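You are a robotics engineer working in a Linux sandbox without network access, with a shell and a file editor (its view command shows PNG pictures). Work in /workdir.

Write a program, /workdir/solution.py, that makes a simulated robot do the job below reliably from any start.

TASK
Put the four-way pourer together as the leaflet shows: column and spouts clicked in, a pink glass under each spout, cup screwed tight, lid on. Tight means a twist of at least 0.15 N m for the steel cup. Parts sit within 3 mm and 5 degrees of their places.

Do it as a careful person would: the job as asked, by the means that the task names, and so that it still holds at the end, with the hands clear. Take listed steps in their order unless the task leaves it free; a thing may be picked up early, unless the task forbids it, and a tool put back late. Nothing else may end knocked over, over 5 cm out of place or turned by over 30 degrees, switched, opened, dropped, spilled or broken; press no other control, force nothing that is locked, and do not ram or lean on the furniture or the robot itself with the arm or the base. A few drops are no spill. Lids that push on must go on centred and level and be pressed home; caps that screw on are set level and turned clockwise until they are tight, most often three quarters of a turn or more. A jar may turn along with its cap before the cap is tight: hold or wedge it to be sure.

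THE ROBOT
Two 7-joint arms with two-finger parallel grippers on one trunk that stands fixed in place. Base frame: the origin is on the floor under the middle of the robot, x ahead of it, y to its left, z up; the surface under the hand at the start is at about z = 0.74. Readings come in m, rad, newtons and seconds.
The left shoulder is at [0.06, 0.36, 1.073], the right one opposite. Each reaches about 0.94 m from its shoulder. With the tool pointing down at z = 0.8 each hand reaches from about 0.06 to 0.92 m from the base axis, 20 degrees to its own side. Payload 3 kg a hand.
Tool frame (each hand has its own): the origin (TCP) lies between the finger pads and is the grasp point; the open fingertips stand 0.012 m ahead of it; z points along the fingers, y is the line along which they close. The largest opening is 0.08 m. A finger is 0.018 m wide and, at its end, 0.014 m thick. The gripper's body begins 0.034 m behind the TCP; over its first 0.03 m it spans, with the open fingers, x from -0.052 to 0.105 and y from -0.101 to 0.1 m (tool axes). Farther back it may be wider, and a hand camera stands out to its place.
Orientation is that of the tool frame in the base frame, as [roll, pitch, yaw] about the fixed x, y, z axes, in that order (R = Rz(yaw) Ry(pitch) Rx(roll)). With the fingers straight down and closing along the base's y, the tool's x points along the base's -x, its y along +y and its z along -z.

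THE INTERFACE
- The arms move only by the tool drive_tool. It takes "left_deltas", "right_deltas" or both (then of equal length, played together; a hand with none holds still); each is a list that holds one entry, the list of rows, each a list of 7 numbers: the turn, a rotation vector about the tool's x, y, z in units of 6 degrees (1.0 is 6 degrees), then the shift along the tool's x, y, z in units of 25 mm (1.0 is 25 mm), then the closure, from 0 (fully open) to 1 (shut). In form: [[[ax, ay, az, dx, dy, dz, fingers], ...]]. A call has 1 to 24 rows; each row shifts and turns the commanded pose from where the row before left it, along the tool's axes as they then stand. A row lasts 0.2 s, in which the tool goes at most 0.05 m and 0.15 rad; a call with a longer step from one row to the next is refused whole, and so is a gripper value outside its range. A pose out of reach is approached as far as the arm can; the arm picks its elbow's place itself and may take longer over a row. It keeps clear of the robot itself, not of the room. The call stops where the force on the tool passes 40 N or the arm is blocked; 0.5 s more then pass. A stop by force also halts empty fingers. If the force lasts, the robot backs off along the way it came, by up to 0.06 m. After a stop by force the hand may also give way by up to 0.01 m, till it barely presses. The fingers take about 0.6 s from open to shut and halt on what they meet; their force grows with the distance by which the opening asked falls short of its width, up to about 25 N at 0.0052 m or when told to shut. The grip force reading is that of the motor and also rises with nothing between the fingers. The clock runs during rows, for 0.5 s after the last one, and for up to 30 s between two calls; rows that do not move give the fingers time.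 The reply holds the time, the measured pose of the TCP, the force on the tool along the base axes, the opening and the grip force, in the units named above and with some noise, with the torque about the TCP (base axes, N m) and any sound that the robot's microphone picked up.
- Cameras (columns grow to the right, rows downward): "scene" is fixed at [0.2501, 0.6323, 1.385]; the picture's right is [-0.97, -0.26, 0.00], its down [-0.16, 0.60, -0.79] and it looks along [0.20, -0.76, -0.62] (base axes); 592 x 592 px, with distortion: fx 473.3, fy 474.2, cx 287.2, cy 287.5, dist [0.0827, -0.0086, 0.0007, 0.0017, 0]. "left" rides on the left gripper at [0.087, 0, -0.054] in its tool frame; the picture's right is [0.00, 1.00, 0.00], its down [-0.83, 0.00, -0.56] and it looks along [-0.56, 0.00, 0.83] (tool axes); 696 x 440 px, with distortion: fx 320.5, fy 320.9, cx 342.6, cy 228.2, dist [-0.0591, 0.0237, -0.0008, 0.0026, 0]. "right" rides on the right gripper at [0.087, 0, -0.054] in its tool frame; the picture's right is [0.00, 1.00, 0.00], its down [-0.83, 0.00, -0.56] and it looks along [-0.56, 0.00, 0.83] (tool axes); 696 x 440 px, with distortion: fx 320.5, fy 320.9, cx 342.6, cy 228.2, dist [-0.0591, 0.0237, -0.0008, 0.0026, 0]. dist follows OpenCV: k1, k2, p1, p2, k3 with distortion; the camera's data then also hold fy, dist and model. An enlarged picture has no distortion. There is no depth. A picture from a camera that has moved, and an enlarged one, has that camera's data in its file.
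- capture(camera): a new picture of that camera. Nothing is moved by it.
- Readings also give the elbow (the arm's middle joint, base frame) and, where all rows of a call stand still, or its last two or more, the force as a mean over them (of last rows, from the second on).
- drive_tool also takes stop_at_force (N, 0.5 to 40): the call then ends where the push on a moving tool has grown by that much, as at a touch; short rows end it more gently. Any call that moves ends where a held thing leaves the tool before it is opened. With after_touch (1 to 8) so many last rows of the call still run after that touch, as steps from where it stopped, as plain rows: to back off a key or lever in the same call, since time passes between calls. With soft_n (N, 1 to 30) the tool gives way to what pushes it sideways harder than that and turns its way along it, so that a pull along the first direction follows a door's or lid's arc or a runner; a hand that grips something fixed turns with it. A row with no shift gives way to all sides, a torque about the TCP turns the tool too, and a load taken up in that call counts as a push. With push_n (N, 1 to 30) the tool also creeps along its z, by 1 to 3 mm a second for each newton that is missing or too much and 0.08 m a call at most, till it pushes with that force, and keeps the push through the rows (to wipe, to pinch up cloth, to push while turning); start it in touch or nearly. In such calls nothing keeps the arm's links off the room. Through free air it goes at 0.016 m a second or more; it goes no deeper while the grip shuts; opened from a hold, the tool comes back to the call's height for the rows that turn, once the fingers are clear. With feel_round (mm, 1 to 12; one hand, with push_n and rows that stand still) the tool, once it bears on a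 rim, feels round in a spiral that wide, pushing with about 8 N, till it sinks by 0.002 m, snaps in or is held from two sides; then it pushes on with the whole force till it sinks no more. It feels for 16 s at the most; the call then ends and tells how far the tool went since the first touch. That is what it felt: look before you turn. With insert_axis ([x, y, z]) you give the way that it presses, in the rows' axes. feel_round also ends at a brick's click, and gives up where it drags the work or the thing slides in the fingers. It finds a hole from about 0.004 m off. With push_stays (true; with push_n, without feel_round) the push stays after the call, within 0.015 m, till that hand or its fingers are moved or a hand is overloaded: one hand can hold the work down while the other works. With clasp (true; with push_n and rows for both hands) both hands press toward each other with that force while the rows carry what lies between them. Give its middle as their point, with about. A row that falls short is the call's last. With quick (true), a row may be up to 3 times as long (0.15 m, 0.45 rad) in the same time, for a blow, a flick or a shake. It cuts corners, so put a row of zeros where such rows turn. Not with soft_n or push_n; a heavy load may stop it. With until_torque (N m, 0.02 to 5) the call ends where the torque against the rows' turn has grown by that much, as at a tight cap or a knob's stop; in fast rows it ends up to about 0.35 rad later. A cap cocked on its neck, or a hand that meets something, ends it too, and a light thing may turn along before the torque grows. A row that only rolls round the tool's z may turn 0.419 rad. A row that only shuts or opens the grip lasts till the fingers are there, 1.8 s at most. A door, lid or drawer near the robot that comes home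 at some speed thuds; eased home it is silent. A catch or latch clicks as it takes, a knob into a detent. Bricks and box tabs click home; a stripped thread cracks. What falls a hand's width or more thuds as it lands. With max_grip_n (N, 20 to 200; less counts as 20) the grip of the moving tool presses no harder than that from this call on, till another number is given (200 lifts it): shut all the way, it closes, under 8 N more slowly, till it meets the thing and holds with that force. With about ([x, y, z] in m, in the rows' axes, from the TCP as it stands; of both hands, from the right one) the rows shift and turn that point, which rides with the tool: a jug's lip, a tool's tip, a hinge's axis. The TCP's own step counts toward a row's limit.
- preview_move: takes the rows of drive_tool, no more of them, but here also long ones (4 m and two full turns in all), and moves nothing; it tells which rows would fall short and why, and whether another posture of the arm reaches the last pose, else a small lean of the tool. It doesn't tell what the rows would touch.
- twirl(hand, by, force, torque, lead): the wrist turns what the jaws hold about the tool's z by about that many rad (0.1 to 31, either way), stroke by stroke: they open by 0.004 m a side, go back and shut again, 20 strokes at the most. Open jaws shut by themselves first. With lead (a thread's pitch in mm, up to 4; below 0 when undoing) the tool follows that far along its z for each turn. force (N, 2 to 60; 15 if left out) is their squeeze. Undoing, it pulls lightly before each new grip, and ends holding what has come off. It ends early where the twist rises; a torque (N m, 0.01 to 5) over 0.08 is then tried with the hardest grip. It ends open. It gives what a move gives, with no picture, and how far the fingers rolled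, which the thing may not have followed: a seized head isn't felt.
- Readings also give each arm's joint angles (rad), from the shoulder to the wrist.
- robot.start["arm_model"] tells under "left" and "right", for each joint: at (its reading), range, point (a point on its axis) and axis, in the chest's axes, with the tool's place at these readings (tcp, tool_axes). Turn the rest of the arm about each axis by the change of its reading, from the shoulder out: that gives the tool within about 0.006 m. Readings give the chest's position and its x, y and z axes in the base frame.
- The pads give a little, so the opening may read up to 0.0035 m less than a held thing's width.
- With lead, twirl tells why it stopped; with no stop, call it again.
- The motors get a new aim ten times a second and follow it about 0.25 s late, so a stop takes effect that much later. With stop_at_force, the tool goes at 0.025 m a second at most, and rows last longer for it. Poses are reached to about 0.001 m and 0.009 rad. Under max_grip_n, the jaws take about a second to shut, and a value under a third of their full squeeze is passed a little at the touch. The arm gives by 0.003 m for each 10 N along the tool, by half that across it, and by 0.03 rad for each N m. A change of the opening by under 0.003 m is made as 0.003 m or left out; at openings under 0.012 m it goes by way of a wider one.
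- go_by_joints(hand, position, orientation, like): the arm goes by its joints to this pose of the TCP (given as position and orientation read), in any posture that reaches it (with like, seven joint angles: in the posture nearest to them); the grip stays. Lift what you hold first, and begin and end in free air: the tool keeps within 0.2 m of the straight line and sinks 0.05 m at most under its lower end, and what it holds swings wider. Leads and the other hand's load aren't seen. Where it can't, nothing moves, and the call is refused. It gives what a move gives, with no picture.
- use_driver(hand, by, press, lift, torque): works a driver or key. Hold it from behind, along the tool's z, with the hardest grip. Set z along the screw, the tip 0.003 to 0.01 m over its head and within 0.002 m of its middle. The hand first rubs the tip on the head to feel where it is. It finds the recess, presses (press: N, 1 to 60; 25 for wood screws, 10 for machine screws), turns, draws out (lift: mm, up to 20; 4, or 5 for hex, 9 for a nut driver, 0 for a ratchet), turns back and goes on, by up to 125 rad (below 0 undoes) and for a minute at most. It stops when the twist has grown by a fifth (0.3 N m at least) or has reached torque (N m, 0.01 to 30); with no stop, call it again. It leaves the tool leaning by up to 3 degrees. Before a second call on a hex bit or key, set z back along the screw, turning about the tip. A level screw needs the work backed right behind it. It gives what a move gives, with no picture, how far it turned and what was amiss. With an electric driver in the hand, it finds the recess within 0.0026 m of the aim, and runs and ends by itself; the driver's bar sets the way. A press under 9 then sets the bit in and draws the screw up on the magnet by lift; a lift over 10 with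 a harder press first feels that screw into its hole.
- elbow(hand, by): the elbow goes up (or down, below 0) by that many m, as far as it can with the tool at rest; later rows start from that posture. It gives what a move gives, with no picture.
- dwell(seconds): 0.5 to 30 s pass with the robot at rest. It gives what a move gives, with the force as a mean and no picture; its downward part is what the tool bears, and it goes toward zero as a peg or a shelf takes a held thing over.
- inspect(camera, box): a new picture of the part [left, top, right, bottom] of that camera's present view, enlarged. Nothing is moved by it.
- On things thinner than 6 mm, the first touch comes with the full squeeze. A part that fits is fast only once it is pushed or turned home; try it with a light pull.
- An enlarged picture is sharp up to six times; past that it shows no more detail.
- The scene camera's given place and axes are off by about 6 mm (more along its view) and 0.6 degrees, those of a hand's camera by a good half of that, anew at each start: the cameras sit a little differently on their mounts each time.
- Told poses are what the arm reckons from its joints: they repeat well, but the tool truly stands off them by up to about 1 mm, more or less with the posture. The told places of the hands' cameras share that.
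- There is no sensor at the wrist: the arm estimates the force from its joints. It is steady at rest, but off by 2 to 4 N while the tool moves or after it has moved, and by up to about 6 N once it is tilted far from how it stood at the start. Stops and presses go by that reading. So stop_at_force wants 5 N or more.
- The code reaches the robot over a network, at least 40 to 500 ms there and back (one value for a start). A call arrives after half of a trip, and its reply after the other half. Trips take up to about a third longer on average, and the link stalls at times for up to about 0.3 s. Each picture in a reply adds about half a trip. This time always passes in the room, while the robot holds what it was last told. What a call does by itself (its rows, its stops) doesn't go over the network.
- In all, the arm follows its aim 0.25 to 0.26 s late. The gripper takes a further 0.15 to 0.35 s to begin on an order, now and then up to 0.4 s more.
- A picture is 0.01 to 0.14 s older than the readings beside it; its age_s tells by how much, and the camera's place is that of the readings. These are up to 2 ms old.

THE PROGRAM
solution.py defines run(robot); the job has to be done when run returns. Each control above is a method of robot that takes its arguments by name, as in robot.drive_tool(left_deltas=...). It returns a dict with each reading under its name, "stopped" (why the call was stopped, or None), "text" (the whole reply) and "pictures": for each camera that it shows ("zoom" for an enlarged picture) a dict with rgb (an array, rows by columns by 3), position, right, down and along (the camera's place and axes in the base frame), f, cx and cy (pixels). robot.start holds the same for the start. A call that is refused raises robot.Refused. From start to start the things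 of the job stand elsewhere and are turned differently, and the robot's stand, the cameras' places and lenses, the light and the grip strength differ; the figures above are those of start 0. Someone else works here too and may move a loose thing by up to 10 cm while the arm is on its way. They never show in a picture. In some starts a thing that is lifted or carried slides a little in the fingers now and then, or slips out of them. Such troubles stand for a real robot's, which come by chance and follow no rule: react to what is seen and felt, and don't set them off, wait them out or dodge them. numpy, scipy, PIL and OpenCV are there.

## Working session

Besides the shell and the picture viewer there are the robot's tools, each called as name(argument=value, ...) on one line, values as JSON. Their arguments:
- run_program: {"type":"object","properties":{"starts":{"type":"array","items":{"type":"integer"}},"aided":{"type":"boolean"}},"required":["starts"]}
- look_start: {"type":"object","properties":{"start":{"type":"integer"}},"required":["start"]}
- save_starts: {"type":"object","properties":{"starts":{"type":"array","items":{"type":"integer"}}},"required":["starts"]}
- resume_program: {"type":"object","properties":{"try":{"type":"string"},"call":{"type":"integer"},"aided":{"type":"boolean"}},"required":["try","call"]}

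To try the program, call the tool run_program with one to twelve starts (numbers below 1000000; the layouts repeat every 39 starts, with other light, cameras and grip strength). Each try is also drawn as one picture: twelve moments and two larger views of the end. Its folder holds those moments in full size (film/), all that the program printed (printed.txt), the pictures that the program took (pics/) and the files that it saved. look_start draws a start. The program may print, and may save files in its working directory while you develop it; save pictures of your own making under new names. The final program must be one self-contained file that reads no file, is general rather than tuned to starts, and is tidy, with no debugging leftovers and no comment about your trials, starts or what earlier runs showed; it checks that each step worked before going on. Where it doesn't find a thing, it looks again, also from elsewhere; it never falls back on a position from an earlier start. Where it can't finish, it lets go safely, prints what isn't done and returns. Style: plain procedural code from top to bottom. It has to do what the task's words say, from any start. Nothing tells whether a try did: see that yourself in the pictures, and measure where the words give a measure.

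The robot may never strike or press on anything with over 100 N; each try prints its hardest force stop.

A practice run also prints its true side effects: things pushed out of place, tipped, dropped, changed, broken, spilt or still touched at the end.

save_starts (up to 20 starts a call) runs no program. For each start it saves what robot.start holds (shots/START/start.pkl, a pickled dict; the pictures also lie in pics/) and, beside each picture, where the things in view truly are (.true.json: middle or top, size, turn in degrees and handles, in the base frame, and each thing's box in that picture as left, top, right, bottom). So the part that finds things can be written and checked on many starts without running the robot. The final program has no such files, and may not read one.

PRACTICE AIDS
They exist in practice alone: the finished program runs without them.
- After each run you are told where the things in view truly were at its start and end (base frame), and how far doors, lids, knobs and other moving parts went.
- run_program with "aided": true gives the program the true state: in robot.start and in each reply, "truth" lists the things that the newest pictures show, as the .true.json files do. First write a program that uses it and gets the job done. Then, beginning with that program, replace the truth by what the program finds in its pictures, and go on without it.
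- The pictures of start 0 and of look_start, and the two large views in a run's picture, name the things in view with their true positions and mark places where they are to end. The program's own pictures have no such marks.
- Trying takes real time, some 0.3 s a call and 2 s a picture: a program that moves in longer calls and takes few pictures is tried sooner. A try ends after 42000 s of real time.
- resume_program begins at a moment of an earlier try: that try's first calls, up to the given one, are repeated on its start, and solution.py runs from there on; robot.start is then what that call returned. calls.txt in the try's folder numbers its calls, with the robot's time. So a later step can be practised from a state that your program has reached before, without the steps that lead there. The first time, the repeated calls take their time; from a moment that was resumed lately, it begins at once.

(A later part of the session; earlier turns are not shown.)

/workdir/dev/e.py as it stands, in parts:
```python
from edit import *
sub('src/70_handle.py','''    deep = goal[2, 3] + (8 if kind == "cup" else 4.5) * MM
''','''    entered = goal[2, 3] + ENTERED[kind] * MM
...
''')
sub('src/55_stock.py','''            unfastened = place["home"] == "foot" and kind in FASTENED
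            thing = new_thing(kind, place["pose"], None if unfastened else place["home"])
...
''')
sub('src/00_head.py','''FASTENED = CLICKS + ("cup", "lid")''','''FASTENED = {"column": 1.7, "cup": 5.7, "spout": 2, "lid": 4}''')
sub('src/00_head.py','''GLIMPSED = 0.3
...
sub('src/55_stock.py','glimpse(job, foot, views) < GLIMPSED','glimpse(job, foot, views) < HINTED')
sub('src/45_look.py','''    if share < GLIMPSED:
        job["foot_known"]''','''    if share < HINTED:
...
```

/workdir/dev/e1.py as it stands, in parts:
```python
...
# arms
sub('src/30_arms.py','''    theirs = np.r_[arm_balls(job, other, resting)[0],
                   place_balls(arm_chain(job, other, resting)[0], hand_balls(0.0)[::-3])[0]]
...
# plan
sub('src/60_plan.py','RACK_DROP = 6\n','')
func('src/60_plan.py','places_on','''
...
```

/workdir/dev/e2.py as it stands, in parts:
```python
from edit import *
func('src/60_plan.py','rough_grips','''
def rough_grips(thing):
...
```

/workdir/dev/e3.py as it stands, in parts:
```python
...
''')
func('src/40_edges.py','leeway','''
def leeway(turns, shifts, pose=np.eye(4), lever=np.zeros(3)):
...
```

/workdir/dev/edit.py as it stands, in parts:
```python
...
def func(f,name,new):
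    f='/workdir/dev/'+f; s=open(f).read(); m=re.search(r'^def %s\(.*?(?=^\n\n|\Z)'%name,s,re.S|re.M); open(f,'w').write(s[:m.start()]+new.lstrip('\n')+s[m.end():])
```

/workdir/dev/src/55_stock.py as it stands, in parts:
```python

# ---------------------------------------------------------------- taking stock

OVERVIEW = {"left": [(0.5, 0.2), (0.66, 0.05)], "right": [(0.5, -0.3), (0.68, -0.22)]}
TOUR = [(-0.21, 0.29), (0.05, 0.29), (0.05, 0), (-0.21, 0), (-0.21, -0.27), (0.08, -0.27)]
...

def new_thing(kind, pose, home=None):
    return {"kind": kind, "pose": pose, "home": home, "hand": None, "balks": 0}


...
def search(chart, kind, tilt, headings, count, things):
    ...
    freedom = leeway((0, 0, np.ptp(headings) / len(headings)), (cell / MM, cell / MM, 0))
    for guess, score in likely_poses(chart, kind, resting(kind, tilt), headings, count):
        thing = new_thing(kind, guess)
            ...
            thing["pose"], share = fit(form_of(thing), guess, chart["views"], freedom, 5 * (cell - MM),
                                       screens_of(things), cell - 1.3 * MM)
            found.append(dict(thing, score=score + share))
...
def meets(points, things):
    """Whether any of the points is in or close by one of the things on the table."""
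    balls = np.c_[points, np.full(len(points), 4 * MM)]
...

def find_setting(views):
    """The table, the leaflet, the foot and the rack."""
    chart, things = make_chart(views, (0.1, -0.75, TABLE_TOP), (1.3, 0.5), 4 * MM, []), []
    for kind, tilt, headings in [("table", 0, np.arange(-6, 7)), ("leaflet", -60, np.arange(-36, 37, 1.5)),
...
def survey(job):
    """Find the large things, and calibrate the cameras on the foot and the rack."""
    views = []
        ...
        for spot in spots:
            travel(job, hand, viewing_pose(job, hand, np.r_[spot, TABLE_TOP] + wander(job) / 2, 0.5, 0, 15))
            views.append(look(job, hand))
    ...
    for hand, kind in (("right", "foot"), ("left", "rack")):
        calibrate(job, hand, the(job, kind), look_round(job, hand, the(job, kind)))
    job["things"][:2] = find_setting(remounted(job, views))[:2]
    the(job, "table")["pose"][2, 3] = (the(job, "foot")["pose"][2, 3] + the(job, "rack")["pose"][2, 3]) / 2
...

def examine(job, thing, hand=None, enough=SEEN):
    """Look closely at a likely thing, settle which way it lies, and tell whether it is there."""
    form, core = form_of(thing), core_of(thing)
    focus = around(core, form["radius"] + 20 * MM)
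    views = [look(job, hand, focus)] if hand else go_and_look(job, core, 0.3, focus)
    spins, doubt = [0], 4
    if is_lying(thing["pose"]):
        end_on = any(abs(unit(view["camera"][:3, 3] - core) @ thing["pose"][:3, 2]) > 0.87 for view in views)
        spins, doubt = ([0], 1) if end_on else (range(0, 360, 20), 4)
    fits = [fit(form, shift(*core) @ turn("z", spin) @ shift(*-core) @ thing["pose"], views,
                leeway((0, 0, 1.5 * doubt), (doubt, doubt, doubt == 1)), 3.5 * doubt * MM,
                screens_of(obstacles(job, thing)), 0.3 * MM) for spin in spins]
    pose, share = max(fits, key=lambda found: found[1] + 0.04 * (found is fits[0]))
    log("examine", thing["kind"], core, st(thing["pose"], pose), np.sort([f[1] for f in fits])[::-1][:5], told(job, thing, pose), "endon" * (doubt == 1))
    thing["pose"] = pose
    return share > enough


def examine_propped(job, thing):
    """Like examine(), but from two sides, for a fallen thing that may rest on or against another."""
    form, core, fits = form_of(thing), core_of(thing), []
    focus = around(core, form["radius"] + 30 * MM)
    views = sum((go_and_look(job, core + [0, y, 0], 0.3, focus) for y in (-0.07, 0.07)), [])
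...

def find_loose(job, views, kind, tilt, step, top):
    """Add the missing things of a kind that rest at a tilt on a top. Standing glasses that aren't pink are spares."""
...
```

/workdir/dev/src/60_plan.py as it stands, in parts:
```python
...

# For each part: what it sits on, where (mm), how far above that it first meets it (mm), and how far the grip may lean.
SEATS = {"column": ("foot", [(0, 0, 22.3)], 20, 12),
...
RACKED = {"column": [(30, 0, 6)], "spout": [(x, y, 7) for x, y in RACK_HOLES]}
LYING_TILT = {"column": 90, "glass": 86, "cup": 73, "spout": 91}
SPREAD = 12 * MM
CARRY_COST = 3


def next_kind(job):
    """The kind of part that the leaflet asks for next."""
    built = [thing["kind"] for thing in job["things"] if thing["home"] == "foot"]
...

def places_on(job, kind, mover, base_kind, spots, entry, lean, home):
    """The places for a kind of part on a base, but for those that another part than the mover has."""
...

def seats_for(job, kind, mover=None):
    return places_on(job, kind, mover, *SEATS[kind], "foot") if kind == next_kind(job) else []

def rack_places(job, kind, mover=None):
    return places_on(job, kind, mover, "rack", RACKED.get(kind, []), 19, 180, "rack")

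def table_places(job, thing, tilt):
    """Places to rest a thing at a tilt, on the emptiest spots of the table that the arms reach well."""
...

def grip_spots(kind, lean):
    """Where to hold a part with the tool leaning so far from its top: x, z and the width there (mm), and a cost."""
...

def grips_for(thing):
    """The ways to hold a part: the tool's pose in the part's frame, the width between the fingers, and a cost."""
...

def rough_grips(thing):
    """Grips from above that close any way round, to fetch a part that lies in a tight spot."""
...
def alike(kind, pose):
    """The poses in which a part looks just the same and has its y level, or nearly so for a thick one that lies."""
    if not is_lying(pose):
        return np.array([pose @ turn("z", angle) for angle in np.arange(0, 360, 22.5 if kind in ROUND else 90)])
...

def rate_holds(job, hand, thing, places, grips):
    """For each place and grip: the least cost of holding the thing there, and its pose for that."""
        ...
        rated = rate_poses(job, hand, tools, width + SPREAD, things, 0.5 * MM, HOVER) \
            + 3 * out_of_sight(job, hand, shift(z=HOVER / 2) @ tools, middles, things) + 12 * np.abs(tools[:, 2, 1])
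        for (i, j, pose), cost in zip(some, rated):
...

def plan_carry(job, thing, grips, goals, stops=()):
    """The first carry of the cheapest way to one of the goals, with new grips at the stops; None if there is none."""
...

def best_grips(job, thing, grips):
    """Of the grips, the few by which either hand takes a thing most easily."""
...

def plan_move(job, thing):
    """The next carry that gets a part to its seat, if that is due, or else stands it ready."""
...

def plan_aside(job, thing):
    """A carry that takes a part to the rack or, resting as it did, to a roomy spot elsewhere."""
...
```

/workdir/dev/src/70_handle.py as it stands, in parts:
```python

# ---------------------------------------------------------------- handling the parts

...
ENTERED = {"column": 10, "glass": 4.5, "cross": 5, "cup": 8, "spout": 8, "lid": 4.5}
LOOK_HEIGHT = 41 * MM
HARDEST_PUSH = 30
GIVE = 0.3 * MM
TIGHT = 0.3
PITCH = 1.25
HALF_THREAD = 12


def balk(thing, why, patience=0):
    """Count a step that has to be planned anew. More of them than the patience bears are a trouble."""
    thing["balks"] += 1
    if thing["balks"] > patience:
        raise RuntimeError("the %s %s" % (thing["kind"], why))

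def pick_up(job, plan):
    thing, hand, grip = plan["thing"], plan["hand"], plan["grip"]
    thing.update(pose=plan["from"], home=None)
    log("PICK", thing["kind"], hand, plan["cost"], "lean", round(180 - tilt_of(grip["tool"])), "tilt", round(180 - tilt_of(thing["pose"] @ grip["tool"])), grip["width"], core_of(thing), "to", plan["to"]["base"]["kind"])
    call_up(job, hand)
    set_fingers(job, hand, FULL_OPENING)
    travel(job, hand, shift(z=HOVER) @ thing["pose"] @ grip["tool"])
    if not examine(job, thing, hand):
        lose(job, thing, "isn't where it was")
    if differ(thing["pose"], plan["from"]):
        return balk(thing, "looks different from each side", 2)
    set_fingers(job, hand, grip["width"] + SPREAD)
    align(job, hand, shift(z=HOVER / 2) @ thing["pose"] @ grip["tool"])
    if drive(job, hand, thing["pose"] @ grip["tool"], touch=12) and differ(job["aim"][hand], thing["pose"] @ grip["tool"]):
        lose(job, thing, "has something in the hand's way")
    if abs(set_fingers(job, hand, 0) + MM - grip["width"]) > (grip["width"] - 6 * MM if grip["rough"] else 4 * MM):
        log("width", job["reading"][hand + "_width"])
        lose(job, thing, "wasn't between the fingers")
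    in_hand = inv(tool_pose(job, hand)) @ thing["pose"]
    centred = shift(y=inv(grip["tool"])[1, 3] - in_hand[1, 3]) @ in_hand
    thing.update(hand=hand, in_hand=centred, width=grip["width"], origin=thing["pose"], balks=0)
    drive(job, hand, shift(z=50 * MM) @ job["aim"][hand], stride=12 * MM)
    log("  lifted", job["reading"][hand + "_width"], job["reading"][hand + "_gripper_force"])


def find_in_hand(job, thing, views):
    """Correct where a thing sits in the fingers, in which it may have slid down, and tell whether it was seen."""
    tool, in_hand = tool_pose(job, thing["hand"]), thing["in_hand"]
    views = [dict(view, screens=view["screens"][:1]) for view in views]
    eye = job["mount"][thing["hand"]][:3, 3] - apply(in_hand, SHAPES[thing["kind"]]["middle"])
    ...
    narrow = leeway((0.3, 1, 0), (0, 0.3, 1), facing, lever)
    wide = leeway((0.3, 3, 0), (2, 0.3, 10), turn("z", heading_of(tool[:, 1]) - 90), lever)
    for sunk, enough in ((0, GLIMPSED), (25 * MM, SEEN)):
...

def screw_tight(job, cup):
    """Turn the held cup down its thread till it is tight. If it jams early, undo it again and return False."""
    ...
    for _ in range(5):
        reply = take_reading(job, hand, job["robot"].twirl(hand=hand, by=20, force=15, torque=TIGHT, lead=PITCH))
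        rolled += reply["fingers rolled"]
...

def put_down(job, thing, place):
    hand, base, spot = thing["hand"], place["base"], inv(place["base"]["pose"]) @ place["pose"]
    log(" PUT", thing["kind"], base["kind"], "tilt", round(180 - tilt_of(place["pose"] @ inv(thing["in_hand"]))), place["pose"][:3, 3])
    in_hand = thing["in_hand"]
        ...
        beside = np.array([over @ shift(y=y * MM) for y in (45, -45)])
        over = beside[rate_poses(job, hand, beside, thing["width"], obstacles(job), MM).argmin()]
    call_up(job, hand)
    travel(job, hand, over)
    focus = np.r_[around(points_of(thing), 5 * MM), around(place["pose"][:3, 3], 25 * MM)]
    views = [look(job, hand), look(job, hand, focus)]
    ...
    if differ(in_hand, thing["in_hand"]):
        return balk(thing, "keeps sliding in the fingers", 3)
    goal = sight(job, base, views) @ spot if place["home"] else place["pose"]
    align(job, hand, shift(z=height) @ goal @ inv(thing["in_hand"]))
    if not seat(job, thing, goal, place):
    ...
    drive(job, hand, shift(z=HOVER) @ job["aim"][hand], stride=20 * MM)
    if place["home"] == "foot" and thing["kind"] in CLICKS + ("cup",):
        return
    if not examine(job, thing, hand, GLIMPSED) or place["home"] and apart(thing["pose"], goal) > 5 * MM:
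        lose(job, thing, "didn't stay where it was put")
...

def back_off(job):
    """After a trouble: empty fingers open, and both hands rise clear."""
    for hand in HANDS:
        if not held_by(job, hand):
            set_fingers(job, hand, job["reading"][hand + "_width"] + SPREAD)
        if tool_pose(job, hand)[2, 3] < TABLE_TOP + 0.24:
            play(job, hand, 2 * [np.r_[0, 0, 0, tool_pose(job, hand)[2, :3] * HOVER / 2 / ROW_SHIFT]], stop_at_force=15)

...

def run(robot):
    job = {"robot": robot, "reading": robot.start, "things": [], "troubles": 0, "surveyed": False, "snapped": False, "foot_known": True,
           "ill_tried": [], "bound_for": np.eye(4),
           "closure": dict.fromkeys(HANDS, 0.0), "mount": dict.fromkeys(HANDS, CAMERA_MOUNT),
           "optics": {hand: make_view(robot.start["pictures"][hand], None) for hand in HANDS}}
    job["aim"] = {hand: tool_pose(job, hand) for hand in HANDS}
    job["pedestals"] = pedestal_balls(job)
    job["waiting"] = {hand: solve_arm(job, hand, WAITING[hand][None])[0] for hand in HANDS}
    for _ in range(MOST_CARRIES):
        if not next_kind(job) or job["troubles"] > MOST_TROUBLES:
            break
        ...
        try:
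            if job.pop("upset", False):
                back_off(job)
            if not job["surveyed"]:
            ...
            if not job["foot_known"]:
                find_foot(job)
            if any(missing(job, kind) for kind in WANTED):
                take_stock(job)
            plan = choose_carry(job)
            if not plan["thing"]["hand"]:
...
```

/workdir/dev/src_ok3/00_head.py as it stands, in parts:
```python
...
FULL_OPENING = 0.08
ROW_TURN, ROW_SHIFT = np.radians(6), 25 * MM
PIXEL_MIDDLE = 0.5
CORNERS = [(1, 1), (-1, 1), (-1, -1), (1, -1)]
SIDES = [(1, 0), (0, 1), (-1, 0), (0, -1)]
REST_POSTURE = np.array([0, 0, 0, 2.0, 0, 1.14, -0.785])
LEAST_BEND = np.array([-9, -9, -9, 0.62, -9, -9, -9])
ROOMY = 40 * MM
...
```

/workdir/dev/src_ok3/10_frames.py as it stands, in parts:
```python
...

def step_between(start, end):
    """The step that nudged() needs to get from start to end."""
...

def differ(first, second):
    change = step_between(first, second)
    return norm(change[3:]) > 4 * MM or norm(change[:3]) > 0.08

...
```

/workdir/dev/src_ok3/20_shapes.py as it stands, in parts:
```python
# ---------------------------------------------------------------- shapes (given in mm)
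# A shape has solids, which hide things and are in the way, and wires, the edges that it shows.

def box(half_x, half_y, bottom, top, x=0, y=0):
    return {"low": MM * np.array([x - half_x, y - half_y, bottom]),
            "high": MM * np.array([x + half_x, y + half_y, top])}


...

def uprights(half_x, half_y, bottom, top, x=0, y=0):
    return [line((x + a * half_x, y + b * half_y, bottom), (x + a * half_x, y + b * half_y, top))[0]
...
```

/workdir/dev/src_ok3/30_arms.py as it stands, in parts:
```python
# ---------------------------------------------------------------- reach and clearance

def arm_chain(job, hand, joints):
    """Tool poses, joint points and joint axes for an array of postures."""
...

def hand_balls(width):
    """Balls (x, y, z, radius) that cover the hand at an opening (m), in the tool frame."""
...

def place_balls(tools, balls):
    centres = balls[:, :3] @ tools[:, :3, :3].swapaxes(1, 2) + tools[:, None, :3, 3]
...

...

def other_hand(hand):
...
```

```bash
cd /workdir/dev && ./L 030_start30 'cpu|PICK' 110 | head -40; sed -n '1,3p;60,64p' ../runs/030_start30/calls.txt | cut -c1-150
```

```text
== 030_start30
[0 0] --- cpu 0
[70 110] PICK column right 3.468 lean 0 tilt 0 0.024 [0.39 0.19 0.8] to foot
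[92 145] --- cpu 19
[92 145] PICK spout left 17.772 lean 45 tilt 46 0.018 [0.35 0.01 0.75] to rack
[113 181] --- cpu 22
[113 181] PICK spout right 10.913 lean 60 tilt 31 0.018 [0.28 0. 0.75] to rack
[134 219] --- cpu 24
[134 219] PICK spout right 30.284 lean 91 tilt 0 0.036 [0.29 0.13 0.75] to table
[154 246] --- cpu 27
[154 246] PICK spout right 12.343 lean 45 tilt 46 0.018 [0.33 -0.05 0.75] to rack
[174 275] --- cpu 29
[174 275] PICK cup right 10.993 lean 75 tilt 2 0.056 [0.45 -0.37 0.77] to table
[194 306] --- cpu 33
[194 306] PICK cup left 4.734 lean 30 tilt 43 0.056 [0.53 0.09 0.77] to table
[200 318] --- cpu 34
[200 318] PICK cup left 4.722 lean 30 tilt 43 0.056 [0.53 0.1 0.77] to table
[220 345] --- cpu 36
[220 345] PICK spout right 30.276 lean 91 tilt 0 0.036 [0.26 0.23 0.75] to table
[241 378] --- cpu 39
[241 378] PICK spout left 13.993 lean 45 tilt 46 0.018 [0.33 -0.04 0.75] to rack
[265 418] --- cpu 41
[265 418] PICK glass left 4.254 lean 20 tilt 20 0.044 [0.29 -0.15 0.77] to foot
[286 445] --- cpu 43
[286 445] PICK glass right 5.42 lean 30 tilt 30 0.044 [0.31 -0.39 0.77] to foot
[308 475] --- cpu 44
[308 475] PICK glass right 4.467 lean 0 tilt 0 0.044 [0.58 -0.23 0.77] to foot
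[328 502] --- cpu 45
[328 502] PICK glass right 5.283 lean 20 tilt 20 0.044 [0.38 -0.26 0.77] to foot
[347 531] --- cpu 46
[347 531] PICK cross left 6.881 lean 0 tilt 0 0.026 [0.58 0.21 0.75] to column
[369 563] --- cpu 47
[369 563] PICK cup left 3.605 lean 0 tilt 0 0.056 [0.51 0.09 0.79] to cross
[389 687] --- cpu 49
[389 687] PICK spout right 8.224 lean 10 tilt 10 0.018 [0.33 0.21 0.78] to cross
[414 728] --- cpu 50
[414 728] PICK spout right 8.081 lean 10 tilt 10 0.018 [0.33 0.12 0.78] to cross
[435 760] --- cpu 51
[435 760] PICK spout right 8.116 lean 10 tilt 10 0.018 [0.33 0.16 0.78] to cross
[460 808] --- cpu 52
1 1.2 s go_by_joints
2 3.3 s go_by_joints
3 3.4 s capture
60 95.0 s go_by_joints
61 95.1 s inspect
62 99.5 s go_by_joints
63 102.4 s go_by_joints
64 102.5 s inspect
```

```bash
cd /workdir/dev
cat > tweak.py <<'E'
def on_resume(job):
    f=the(job,'foot')['pose']
    move_pourer(job, shift(0.05,0.06)@f@turn('z',12)@inv(f))
E
./build.sh 030_start30 308
```

```text
1679 ../solution.py
```

resume_program(try="030_start30", call=308, aided=true)

```text
start 30: the program ran to its end; ended at 918 s after 224 calls; force stops 1, the hardest at 50 N; side effects: none; picture: runs/031_start30/film.png
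truly, at the start (base frame, m): pourer foot middle [0.514, -0.075, 0.761], turned 100.0 degrees; red cross piece middle [0.576, 0.206, 0.746], turned 1.0 degrees; pink shot glass middle [0.379, -0.254, 0.772], turned -14.0 degrees; pink shot glass middle [0.307, -0.387, 0.772], turned -61.0 degrees; pink shot glass middle [0.582, -0.235, 0.772], turned 15.0 degrees; pink shot glass middle [0.293, -0.15, 0.772], turned 45.0 degrees; red lid middle [0.61, -0.379, 0.754], turned -167.0 degrees; square column middle [0.393, 0.186, 0.801], turned -90.0 degrees; spout middle [0.266, 0.242, 0.749], turned 168.0 degrees; spout middle [0.292, 0.116, 0.749], turned 177.0 degrees; spout middle [0.276, -0.002, 0.749], turned 115.0 degrees; spout middle [0.342, 0.017, 0.749], turned -133.0 degrees; steel cup middle [0.465, -0.366, 0.768], turned 3.0 degrees; pourer leaflet middle [0.808, 0.028, 0.873], turned -89.0 degrees; shot glass middle [0.753, -0.254, 0.772], turned 90.0 degrees; shot glass middle [0.815, -0.254, 0.772], turned -122.0 degrees
truly, at the end (base frame, m): pourer foot middle [0.513, -0.075, 0.761], turned 100.0 degrees; red cross piece middle [0.513, -0.075, 0.856], turned 9.0 degrees; pink shot glass middle [0.503, -0.015, 0.786], turned 61.0 degrees; pink shot glass middle [0.524, -0.134, 0.786], turned -143.0 degrees; pink shot glass middle [0.456, -0.085, 0.786], turned -111.0 degrees; pink shot glass middle [0.573, -0.066, 0.786], turned 55.0 degrees; red lid middle [0.514, -0.075, 0.938], turned -134.0 degrees; square column middle [0.513, -0.075, 0.818], turned -171.0 degrees; spout middle [0.523, -0.134, 0.861], turned 86.0 degrees; spout middle [0.454, -0.085, 0.861], turned 73.0 degrees; spout middle [0.572, -0.065, 0.861], turned 69.0 degrees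; spout middle [0.503, -0.016, 0.861], turned 131.0 degrees; steel cup middle [0.513, -0.075, 0.897], turned 27.0 degrees
Trouble: the right arm was stopped: stopped in row 3 (right hand): the force on the tool passed its limit at 50 N (the readings are from after the stop); the commanded pose is now the measured one
Trouble: the foot isn't where it was
The pourer is complete.
```

```bash
cd /workdir/dev && : > tweak.py; export OMP_NUM_THREADS=1; cat > moved.py <<'E'
import pickle,glob,sys,numpy as np,re
from lay import truth
for d in sorted(sum((glob.glob('/workdir/runs/%s_*'%r) for r in sys.argv[1:]),[])):
    try: f=open(d+'/rec.pkl','rb')
    except: continue
    C=[]
    while True:
        try: C.append(pickle.load(f))
        except EOFError: break
    F=[(i,t['centre']) for i,(n,k,r) in enumerate(C) for t in r.get('truth') or [] if t['name']=='pourer foot']
    if not F: continue
    P=np.array([c for _,c in F]); L=open(d+'/log.txt').read()
    ev=re.findall(r'\[(\d+) (\d+)\] TROUBLE the (\w+) (isn.t where|slipped)',L)
    print(d[14:],'foot %.0f'%(np.linalg.norm(P-P[0],axis=1).max()*1000),' '.join('%s@%ss:%s'%(k,t,w[:3]) for n,t,k,w in ev))
E
python moved.py 014 015 016 017 018 019 020 021 023 026 029 030
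```

```text
014_start1 foot 510 foot@160s:isn
015_start1 foot 1 
016_start1 foot 0 
017_start0 foot 0 spout@253s:sli
017_start2 foot 0 
017_start4 foot 1 
017_start5 foot 1 
021_start0 foot 0 cup@572s:sli
021_start2 foot 1 
021_start4 foot 0 glass@360s:isn
021_start5 foot 0 
023_start10 foot 0 glass@596s:sli
023_start11 foot 1 
023_start12 foot 0 
023_start13 foot 0 
023_start14 foot 0 
023_start15 foot 1 spout@326s:isn
023_start6 foot 0 
023_start7 foot 0 spout@508s:isn
023_start8 foot 0 
023_start9 foot 1 cup@1136s:sli
026_start22 foot 3 cross@495s:sli
026_start23 foot 3 
026_start24 foot 1 glass@385s:sli
026_start25 foot 0 spout@221s:sli spout@479s:isn
026_start26 foot 1 
026_start27 foot 3 spout@194s:isn cup@728s:sli cup@773s:isn cup@827s:isn cup@887s:isn cup@938s:isn
026_start28 foot 0 spout@289s:isn spout@728s:isn
026_start29 foot 0 spout@275s:isn
029_start28 foot 0 
029_start30 foot 0 
029_start31 foot 0 glass@457s:isn lid@862s:sli
029_start32 foot 1 spout@289s:isn
029_start33 foot 0 
029_start34 foot 0 glass@483s:isn
029_start35 foot 0 glass@421s:sli
029_start36 foot 1 
029_start37 foot 0 spout@169s:isn
030_start30 foot 1 
030_start37 foot 1 spout@244s:sli
```

```bash
cd /workdir/dev && export OMP_NUM_THREADS=1; cat > /tmp/mv.py <<'E'
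import pickle,glob,sys,numpy as np,re
np.set_printoptions(precision=3,suppress=True)
for d in sorted(sum((glob.glob('/workdir/runs/%s_*'%r) for r in sys.argv[1:]),[])):
    L=open(d+'/log.txt').read()
    ev=[m for m in re.finditer(r'\[(\d+) (\d+)\] TROUBLE the (glass|spout) isn.t where',L)]
    if not ev: continue
    f=open(d+'/rec.pkl','rb'); C=[]
    while True:
        try: C.append(pickle.load(f))
        except EOFError: break
    for m in ev:
        pk=list(re.finditer(r'\[(\d+) (\d+)\] PICK (\w+) (\w+).*\[(.*)\] to',L[:m.start()]))[-1]
        p=np.array(pk[5].split(),float); name={'glass':'pink shot glass','spout':'spout'}[m[3]]; n=int(m[1])
        obs=[(i,r.get('time'),np.array(t['centre'])) for i,(_,k,r) in enumerate(C[:n+30]) for t in r.get('truth') or [] if t['name']==name and t['centre'][2]<p[2]+.008]
        old=[o for o in obs if np.linalg.norm(o[2][:2]-p[:2])<.018]
        early=[o[2] for o in obs if o[0]<70]
        new=[o for o in obs if .018<np.linalg.norm(o[2][:2]-p[:2])<.125 and min(np.linalg.norm(o[2]-e) for e in early)>.004]
        print(d[14:],m[3],'pick',pk[1],'trouble',n,'last old',old[-1][0] if old else None,'first new',(new[0][0],new[0][2][:2]-p[:2]) if new else None)
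E
python /tmp/mv.py 021 023 026 029 030
```

```text
021_start4 glass pick 208 trouble 212 last old 210 first new (211, array([ 0.05 , -0.032]))
023_start15 spout pick 202 trouble 205 last old 202 first new (203, array([ 0.063, -0.026]))
023_start7 spout pick 251 trouble 256 last old 285 first new (223, array([ 0.016, -0.087]))
026_start25 spout pick 251 trouble 255 last old None first new None
026_start27 spout pick 94 trouble 100 last old 98 first new (99, array([0.045, 0.006]))
026_start28 spout pick 141 trouble 147 last old 144 first new (145, array([ 0.005, -0.036]))
026_start28 spout pick 367 trouble 371 last old 368 first new (145, array([0.015, 0.094]))
026_start29 spout pick 154 trouble 160 last old 158 first new (159, array([ 0.008, -0.023]))
029_start31 glass pick 310 trouble 316 last old 314 first new (315, array([-0.033,  0.032]))
029_start32 spout pick 175 trouble 181 last old 179 first new (180, array([ 0.041, -0.006]))
029_start34 glass pick 284 trouble 290 last old 287 first new (288, array([ 0.003, -0.02 ]))
029_start37 spout pick 95 trouble 100 last old 98 first new (99, array([-0.037, -0.016]))
```

```bash
cd /workdir/dev && export OMP_NUM_THREADS=1 && rm -rf src_ok3 && cp -r src src_ok3 && cat > /tmp/tidy.py <<'E'
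import re,glob,os
os.chdir('/workdir/dev')
S=''.join(open(f).read() for f in sorted(glob.glob('src_ok3/*.py')))
used=set()
def F(*names):
    out=[]
    for n in names:
        m=re.search(r'^def %s\(.*?(?=^\n\n|\Z)'%n,S,re.S|re.M); out.append(m[0].rstrip('\n')); assert n not in used,n; used.add(n)
    return '\n\n\n'.join(out)
def between(a,b): return S[S.index(a):S.index(b)].rstrip('\n')
def head(t): return '# '+'-'*64+' '+t
def W(name,*blocks): open('src/'+name,'w').write(('' if name.startswith('00') else '\n\n')+'\n\n\n'.join(b.strip('\n') for b in blocks)+'\n')
for f in glob.glob('src/*.py'): os.remove(f)
W('00_head.py','''
"""Put the four-way pourer together: column, four pink glasses, cross piece, steel cup, four spouts, lid.

The hands' cameras are first calibrated on the pourer's foot and on the rack, the block in which the column stands.
The parts are found by laying their shapes on the edges in the pictures. Each carry is then planned from what is
known, and checked by eye, by feel and by ear. A part that has slipped or moved is looked for again.

All that is known is kept in one dict, job. Poses are 4 x 4 matrices, in the base frame unless said otherwise.
"""
import cv2
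import numpy as np
from numpy.linalg import inv, norm
from scipy.ndimage import gaussian_filter1d, maximum_filter, maximum_filter1d
from scipy.optimize import least_squares
from scipy.spatial.transform import Rotation

MM = 0.001
HANDS = ("left", "right")
TABLE_TOP = 0.74
FULL_OPENING = 80 * MM
''')
W('10_frames.py',head('frames')+'\n\n'+F('frame','turn','shift','apply','unit','nudged','step_between','differ','tilt_of','is_lying','heading_of','levelled','apart'))
W('20_shapes.py',head('shapes (given in mm)')+'''
# A shape has solids, which hide things and are in the way, and wires, the edges that it shows.

CORNERS = [(1, 1), (-1, 1), (-1, -1), (1, -1)]
SIDES = [(1, 0), (0, 1), (-1, 0), (0, -1)]
''',F('box','cone','hull_of','line','ring','rings','oblong','uprights','cross_wires','shape','outline','finger_shape'),
 between('OUTLETS = ','def finger_shape'))
W('25_things.py',head('the things on the table')+'''

WANTED = {"column": 1, "glass": 4, "cross": 1, "cup": 1, "spout": 4, "lid": 1}  # the parts, in the leaflet's order
FURNITURE = ("table", "leaflet", "rack")
ROUND = ("glass", "cup", "spout", "lid")
BULK = {"spout": 2, "cup": 2, "column": 1}  # the bulkiest solid of a shape, where that isn't the first
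FASTENED = {"column": 1.7, "cup": 5.7, "spout": 2, "lid": 4}  # how proud (mm) these stand till they are fastened
''',F('new_thing','form_of','points_of','middle_of','core_of','resting','of_kind','screens_of','the','held_by','obstacles','missing','next_kind','move_pourer','lose'))
W('30_arms.py',head('reach and clearance')+'''

DOWN = turn("y", 180)
WAITING = {"left": shift(0.26, 0.62, 1.0) @ turn("z", 45) @ DOWN, "right": shift(0.31, -0.38, 1.15) @ DOWN}
REST_POSTURE = np.array([0, 0, 0, 2.0, 0, 1.14, -0.785])
LEAST_BEND = np.array([-9, -9, -9, 0.62, -9, -9, -9])  # the elbow is never stretched quite straight
ROOMY = 40 * MM  # more room than this is no better
BERTH = {"leaflet": 8 * MM}  # room to spare round flimsy things
''',F('arm_chain','solve_arm','hand_balls','place_balls','arm_balls','pedestal_balls','riding_balls','gaps','other_hand','joints_of','arm_clearance','crowding','rate_poses'))
W('35_moves.py',head('moving')+'''

ROW_TURN, ROW_SHIFT = np.radians(6), 25 * MM
SAG = 65 * MM
CROSSING = {"left": shift(0.45, 0.20, 1.10) @ DOWN, "right": shift(0.45, -0.24, 1.10) @ DOWN}  # for detours
''',F('tool_pose','take_reading','play','drive','set_fingers','swing','align','routes','travel','call_up'))
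W('40_edges.py',head('fitting shapes to pictures')+'\n\n'+F('make_view','project','sample','hidden_by','edge_profiles','best_jump','matches','fit','leeway'))
W('45_look.py',head('looking')+'''

CAMERA_MOUNT = frame((0.0865, 0, -0.0535)) @ turn("y", -34.28) @ turn("z", 90)
SEEN, GLIMPSED, HINTED = 0.4, 0.3, 0.25  # shares of a shape's edges that the pictures have to bear out
''',F('look','remounted','around','viewing_pose','out_of_sight','go_and_look','refit','sight','look_round','mount_misfit','calibrate'))
W('50_find.py',head('searching the pictures')+'''

ROSY = np.array([0.99, -1.42, 0.39])  # weights of red, green and blue that tell pink glass from clear glass
STEELY = np.array([-2, -2, 4])  # and steel from the table
PINK = 0.022
''',F('pixels_of','covered','bare_top','tints','pinkness','make_chart','plan_at','likely_poses','meets','overlaps','search'))
W('52_places.py',head('places for the parts')+'\n\n'+between('# For each part: what it sits on','LYING_TILT = '),F('places_on','seats_for','rack_places','table_places'))
W('55_stock.py',between(head('taking stock'),'def new_thing'),F('wander','find_setting','survey','examine','examine_propped','glimpse','find_loose','find_foot','stays','take_stock'))
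W('60_plan.py',head('planning the carries')+'''

LYING_TILT = {"column": 90, "glass": 86, "cup": 73, "spout": 91}
HOVER = 60 * MM  # the hand comes to a part, and leaves it, from so far above
SPREAD = 12 * MM  # and with the fingers so much wider than the part
CARRY_COST = 3
''',F('grip_spots','grips_for','rough_grips','alike','rate_holds','plan_carry','best_grips','plan_move','plan_aside','choose_carry'))
W('70_handle.py',head('handling the parts')+'''

LOOK_HEIGHT = 41 * MM
# A part that gets this near (mm) to the bottom of its place has found the way in.
ENTERED = {"column": 10, "glass": 4.5, "cross": 5, "cup": 8, "spout": 8, "lid": 4.5}
PUSHES = {"column": (14, 22, 30, 30, 34), "spout": (14, 22, 30, 30, 34), "lid": (22, 30)}  # N, tried in turn
HARDEST_PUSH = 30  # N, the most that the robot pushes with by itself
GIVE = 0.3 * MM  # of the arm, for each N
TIGHT = 0.3  # N m
PITCH = 1.25  # mm
HALF_THREAD = 12  # rad
''',F('balk','pick_up','find_in_hand','press','screw_tight','seat','put_down'))
W('80_job.py',between(head('the job'),'def back_off'),F('back_off','retire','run'))
print(set(re.findall(r'^def (\w+)',S,re.M))-used)
E
python /tmp/tidy.py && ./build.sh final && awk 'length>120{print FILENAME": "FNR": "$0}' ../solution.py; python -m pyflakes ../solution.py 2>&1 | head -3; python -m pycodestyle --version 2>&1 | head -1
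```

```text
set()
1603 ../solution.py
../solution.py: 208: SIDE_SHAPES = dict(SHAPES, glass=shape(SHAPES["glass"]["solids"], ring(22.85, 64) + ring(18.7, 2.2) + ring(19.2, 9.5), 2))
../solution.py: 815:     beads = (points + [0, 0, 6 * MM] + unit(eyes - points) * np.geomspace(0.008, 0.16, 16)[:, None, None]).swapaxes(0, 1)
../solution.py: 841:     far = max((fit(form, thing["pose"], views, wide, reach * MM, screens) for reach in (14, 32)), key=lambda found: found[1])
../solution.py: 889:         fits = [fit(SHAPES[thing["kind"]], nudged(guess, steps[6:]), [view], leeway((1, 1, 1.5), (reach / 3, reach / 3, 5)),
../solution.py: 1188:         check = examine_propped if job["troubles"] and is_lying(thing["pose"]) and meets(points_of(thing), things) else examine
../solution.py: 1379:         places += [place for place in table_places(job, thing, round(tilt_of(pose))) if apart(place["pose"], pose) > 0.1]
../solution.py: 1442:     if drive(job, hand, thing["pose"] @ grip["tool"], touch=12) and differ(job["aim"][hand], thing["pose"] @ grip["tool"]):
../solution.py: 1574:     job = {"robot": robot, "reading": robot.start, "things": [], "troubles": 0, "surveyed": False, "snapped": False, "foot_known": True,
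python3.13: No module named pyflakes
python3.13: No module named pycodestyle
```

```bash
cd /workdir/dev && export OMP_NUM_THREADS=1 && cat > /tmp/e2.py <<'E'
import sys; sys.path.insert(0,'/workdir/dev')
from edit import *
sub('src/20_shapes.py','''SHAPES["spare"] = SHAPES["glass"]
SIDE_SHAPES = dict(SHAPES, glass=shape(SHAPES["glass"]["solids"], ring(22.85, 64) + ring(18.7, 2.2) + ring(19.2, 9.5), 2))
''','''SHAPES["spare"] = SHAPES["glass"]  # a clear glass, which is no part of the pourer
GLASS_SIDE_WIRES = ring(22.85, 64) + ring(18.7, 2.2) + ring(19.2, 9.5)
SIDE_SHAPES = dict(SHAPES, glass=shape(SHAPES["glass"]["solids"], GLASS_SIDE_WIRES, 2))
''')
sub('src/20_shapes.py','''NEAR_SIDE = box(100, 450, -30, 7, x=-450)
WALLS = [box(700, 100, -700, 1200, y=-558), box(100, 700, -700, 1200, x=458)]
''','''# The hands keep a little above the table's near edge, and off the walls along its right and far edges.
SURROUNDS = [box(100, 450, -30, 7, x=-450), box(700, 100, -700, 1200, y=-558), box(100, 700, -700, 1200, x=458)]
''')
sub('src/20_shapes.py','[box(350, 450, -30, 0), NEAR_SIDE] + WALLS','[box(350, 450, -30, 0)] + SURROUNDS')
sub('src/10_frames.py','''def differ(first, second):
''','''def differ(first, second):
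    """Whether two poses are farther apart than a measurement may be off."""
''')
sub('src/25_things.py','''def new_thing(kind, pose, home=None):
''','''def new_thing(kind, pose, home=None):
    """A thing's home is "foot" once it is built into the pourer, and "rack" while it stands in the rack."""
''')
sub('src/25_things.py','''def obstacles(job, *left_out):
''','''def obstacles(job, *left_out):
    """The things that no hand holds, but for those left out."""
''')
sub('src/25_things.py','''def move_pourer(job, change):
''','''def move_pourer(job, change):
    """Correct where the foot and all that is built on it are thought to be."""
''')
sub('src/40_edges.py','''- PIXEL_MIDDLE,''','''- 0.5,''')
sub('src/40_edges.py','''            stiffness, drive, weights = np.eye''','''            stiffness, load, weights = np.eye''')
sub('src/40_edges.py','''                drive += weighed @ miss''','''                load += weighed @ miss''')
sub('src/40_edges.py','''np.linalg.solve(stiffness, drive)''','''np.linalg.solve(stiffness, load)''')
sub('src/45_look.py','''    eyes = (tools @ job["mount"][hand])[:, :3, 3]
    beads = (points + [0, 0, 6 * MM] + unit(eyes - points) * np.geomspace(0.008, 0.16, 16)[:, None, None]).swapaxes(0, 1)
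''','''    rays = unit((tools @ job["mount"][hand])[:, :3, 3] - points)
    beads = (points + [0, 0, 6 * MM] + rays * np.geomspace(0.008, 0.16, 16)[:, None, None]).swapaxes(0, 1)
''')
sub('src/45_look.py','''    far = max((fit(form, thing["pose"], views, wide, reach * MM, screens) for reach in (14, 32)), key=lambda found: found[1])
''','''    far = max((fit(form, thing["pose"], views, wide, reach * MM, screens) for reach in (14, 32)),
              key=lambda found: found[1])
''')
func('src/45_look.py','calibrate','''
def calibrate(job, hand, thing, views):
    """Find how a hand's camera sits on its mount, from the way one thing looks from several sides."""
    guess, steps, screens = thing["pose"], np.zeros(12), screens_of(obstacles(job, thing))
    for reach in (32, 24, 12):
        views, freedom = remounted(job, views), leeway((1, 1, 1.5), (reach / 3, reach / 3, 5))
        fits = [fit(form_of(thing), nudged(guess, steps[6:]), [view], freedom, reach * MM, screens) for view in views]
        enough = max(SEEN, 0.72 * max(share for _, share in fits))
        sightings = [(view["tool"], inv(view["camera"]) @ pose)
                     for view, (pose, share) in zip(views, fits) if share > enough]
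        result = least_squares(mount_misfit, steps, loss="soft_l1", f_scale=0.5, args=(guess, sightings))
        steps = result.x
        job["mount"][hand] = CAMERA_MOUNT @ nudged(np.eye(4), steps[:6])
        log("mount", hand, np.array([f[1] for f in fits]), np.degrees(steps[:3]), steps[3:6] / MM, result.fun.std(), np.abs(result.fun).max())
    if len(sightings) < 4 or np.abs(result.fun).max() > 2.5:
        job["mount"][hand] = CAMERA_MOUNT
        raise RuntimeError("the views of the %s disagree" % thing["kind"])
    thing["pose"] = levelled(nudged(guess, steps[6:]))
''')
func('src/55_stock.py','examine','''
def examine(job, thing, hand=None, enough=SEEN):
    """Look closely at a likely thing, settle which way it lies, and tell whether it is there.

    A given hand looks from where it is. A view end-on of a lying thing tells little, so that changes little.
    """
    form, core = form_of(thing), core_of(thing)
    focus = around(core, form["radius"] + 20 * MM)
    views = [look(job, hand, focus)] if hand else go_and_look(job, core, 0.3, focus)
    end_on = any(abs(unit(view["camera"][:3, 3] - core) @ thing["pose"][:3, 2]) > 0.87 for view in views)
    spins, freedom, reach = [0], leeway((0, 0, 6), (4, 4, 0)), 14 * MM
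    if is_lying(thing["pose"]) and end_on:
        freedom, reach = leeway((0, 0, 1.5), (1, 1, 1)), 3.5 * MM
    elif is_lying(thing["pose"]):
        spins = range(0, 360, 20)
    fits = [fit(form, shift(*core) @ turn("z", spin) @ shift(*-core) @ thing["pose"], views, freedom, reach,
                screens_of(obstacles(job, thing)), 0.3 * MM) for spin in spins]
    pose, share = max(fits, key=lambda found: found[1] + 0.04 * (found is fits[0]))
    log("examine", thing["kind"], core, st(thing["pose"], pose), np.sort([f[1] for f in fits])[::-1][:5], told(job, thing, pose), "endon" * (reach < 4 * MM))
    thing["pose"] = pose
    return share > enough
''')
sub('src/55_stock.py','''        check = examine_propped if job["troubles"] and is_lying(thing["pose"]) and meets(points_of(thing), things) else examine
''','''        propped = job["troubles"] and is_lying(thing["pose"]) and meets(points_of(thing), things)
        check = examine_propped if propped else examine
''')
sub('src/55_stock.py','''OVERVIEW = {"left"''','''# The spots to look at: at first in the base frame, then in the table's own.
OVERVIEW = {"left"''')
sub('src/60_plan.py','''        places += [place for place in table_places(job, thing, round(tilt_of(pose))) if apart(place["pose"], pose) > 0.1]
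''','''        on_table = table_places(job, thing, round(tilt_of(pose)))
        places += [place for place in on_table if apart(place["pose"], pose) > 0.1]
''')
func('src/70_handle.py','pick_up','''
def pick_up(job, plan):
    """Go over a part, make sure that it is still there, grip it and lift it."""
    thing, hand, grip = plan["thing"], plan["hand"], plan["grip"]
    thing.update(pose=plan["from"], home=None)
    log("PICK", thing["kind"], hand, plan["cost"], "lean", round(180 - tilt_of(grip["tool"])), "tilt", round(180 - tilt_of(thing["pose"] @ grip["tool"])), grip["width"], core_of(thing), "to", plan["to"]["base"]["kind"])
    call_up(job, hand)
    set_fingers(job, hand, FULL_OPENING)
    travel(job, hand, shift(z=HOVER) @ thing["pose"] @ grip["tool"])
    if not examine(job, thing, hand):
        lose(job, thing, "isn't where it was")
    if differ(thing["pose"], plan["from"]):
        balk(thing, "looks different from each side", 2)
        return
    target = thing["pose"] @ grip["tool"]
    set_fingers(job, hand, grip["width"] + SPREAD)
    align(job, hand, shift(z=HOVER / 2) @ target)
    if drive(job, hand, target, touch=12) and differ(job["aim"][hand], target):
        lose(job, thing, "has something in the hand's way")
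    slack = grip["width"] - 6 * MM if grip["rough"] else 4 * MM
    if abs(set_fingers(job, hand, 0) + MM - grip["width"]) > slack:
        log("width", job["reading"][hand + "_width"])
        lose(job, thing, "wasn't between the fingers")
    in_hand = inv(tool_pose(job, hand)) @ thing["pose"]
    centred = shift(y=inv(grip["tool"])[1, 3] - in_hand[1, 3]) @ in_hand
    thing.update(hand=hand, in_hand=centred, width=grip["width"], origin=thing["pose"], balks=0)
    drive(job, hand, shift(z=50 * MM) @ job["aim"][hand], stride=12 * MM)
    log("  lifted", job["reading"][hand + "_width"], job["reading"][hand + "_gripper_force"])
''')
sub('src/70_handle.py','''def put_down(job, thing, place):
''','''def put_down(job, thing, place):
    """Bring a held part over its place, line the two up by eye, seat it, let go and see that it stays."""
''')
sub('src/70_handle.py','''        return balk(thing, "keeps sliding in the fingers", 3)
''','''        balk(thing, "keeps sliding in the fingers", 3)
        return
''')
sub('src/70_handle.py','''    if place["home"] == "foot" and thing["kind"] in CLICKS + ("cup",):
        return
''','''    if place["home"] == "foot" and thing["kind"] in ("column", "spout", "cup"):  # Their click or twist is proof enough.
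        return
''')
sub('src/80_job.py','''            play(job, hand, 2 * [np.r_[0, 0, 0, tool_pose(job, hand)[2, :3] * HOVER / 2 / ROW_SHIFT]], stop_at_force=15)''','''            up = tool_pose(job, hand)[2, :3]
            play(job, hand, 2 * [np.r_[0, 0, 0, up * HOVER / 2 / ROW_SHIFT]], stop_at_force=15)''')
sub('src/80_job.py','''def run(robot):
    job = {"robot": robot, "reading": robot.start, "things": [], "troubles": 0, "surveyed": False, "snapped": False, "foot_known": True,
           "ill_tried": [], "bound_for": np.eye(4),
           "closure": dict.fromkeys(HANDS, 0.0), "mount": dict.fromkeys(HANDS, CAMERA_MOUNT),
           "optics": {hand: make_view(robot.start["pictures"][hand], None) for hand in HANDS}}
    job["aim"] = {hand: tool_pose(job, hand) for hand in HANDS}
    job["pedestals"] = pedestal_balls(job)
    job["waiting"] = {hand: solve_arm(job, hand, WAITING[hand][None])[0] for hand in HANDS}
''','''def new_job(robot):
    job = {"robot": robot, "reading": robot.start, "closure": dict.fromkeys(HANDS, 0.0), "snapped": False,
           "mount": dict.fromkeys(HANDS, CAMERA_MOUNT),
           "optics": {hand: make_view(robot.start["pictures"][hand], None) for hand in HANDS},
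           "things": [], "surveyed": False, "foot_known": True,
           "troubles": 0, "upset": False, "bound_for": np.eye(4), "ill_tried": []}
    job["aim"] = {hand: tool_pose(job, hand) for hand in HANDS}
    job["pedestals"] = pedestal_balls(job)
    job["waiting"] = {hand: solve_arm(job, hand, WAITING[hand][None])[0] for hand in HANDS}
    return job


def run(robot):
    job = new_job(robot)
''')
sub('src/80_job.py','''            if job.pop("upset", False):
                back_off(job)''','''            if job["upset"]:
                back_off(job)''')
sub('src/80_job.py','''    """After a trouble: empty fingers open, and both hands rise clear."""
''','''    """After a trouble: empty fingers open, and both hands rise clear."""
    job["upset"] = False
''')
sub('src/30_arms.py','''    """A cost for each tool pose; infinite where the arm can't get there from above with that much room."""''','''    """A cost for each tool pose; infinite where the arm can't get there from above with that much room.

    Poses like those at which something has gone wrong cost more.
    """''')
E
python /tmp/e2.py && ./build.sh final && awk 'length>120{print FILENAME": "FNR": "$0}' ../solution.py; cat > lint.py <<'E'
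import ast,builtins,re
src=open('/workdir/solution.py').read(); T=ast.parse(src); defined={}
for n in T.body:
    if isinstance(n,ast.FunctionDef): assert n.name not in defined,n.name; defined[n.name]=n.lineno
    elif isinstance(n,ast.Assign):
        for t in ast.walk(n.targets[0]):
            if isinstance(t,ast.Name): defined.setdefault(t.id,n.lineno)
    elif isinstance(n,(ast.Import,ast.ImportFrom)):
        for a in n.names: defined[a.asname or a.name]=n.lineno
usedn=set()
for n in T.body:
    loc={x.id for x in ast.walk(n) if isinstance(x,ast.Name) and isinstance(x.ctx,ast.Store)}|{x.arg for x in ast.walk(n) if isinstance(x,ast.arg)}
    loads={x.id for x in ast.walk(n) if isinstance(x,ast.Name) and isinstance(x.ctx,ast.Load)}
    nm=getattr(n,'name',n.lineno)
    if isinstance(n,ast.FunctionDef):
        if loc&set(defined): print('shadow',nm,loc&set(defined))
        if loc-loads-{'_'}: print('unused local',nm,loc-loads-{'_'})
    for x in loads-loc-set(dir(builtins)):
        usedn.add(x)
        if x not in defined: print('UNDEFINED',nm,x)
        elif defined[x]>n.lineno: print('forward',nm,x)
print('unused',set(defined)-usedn); print('blank',len(re.findall(r'\n{4,}',src)))
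E
python lint.py
```

```text
1633 ../solution.py
shadow step_between {'swing'}
shadow solve_arm {'swing'}
shadow arm_clearance {'resting'}
forward screw_tight MOST_TROUBLES
UNDEFINED retire trouble
UNDEFINED run trouble
unused {'run'}
blank 0
```

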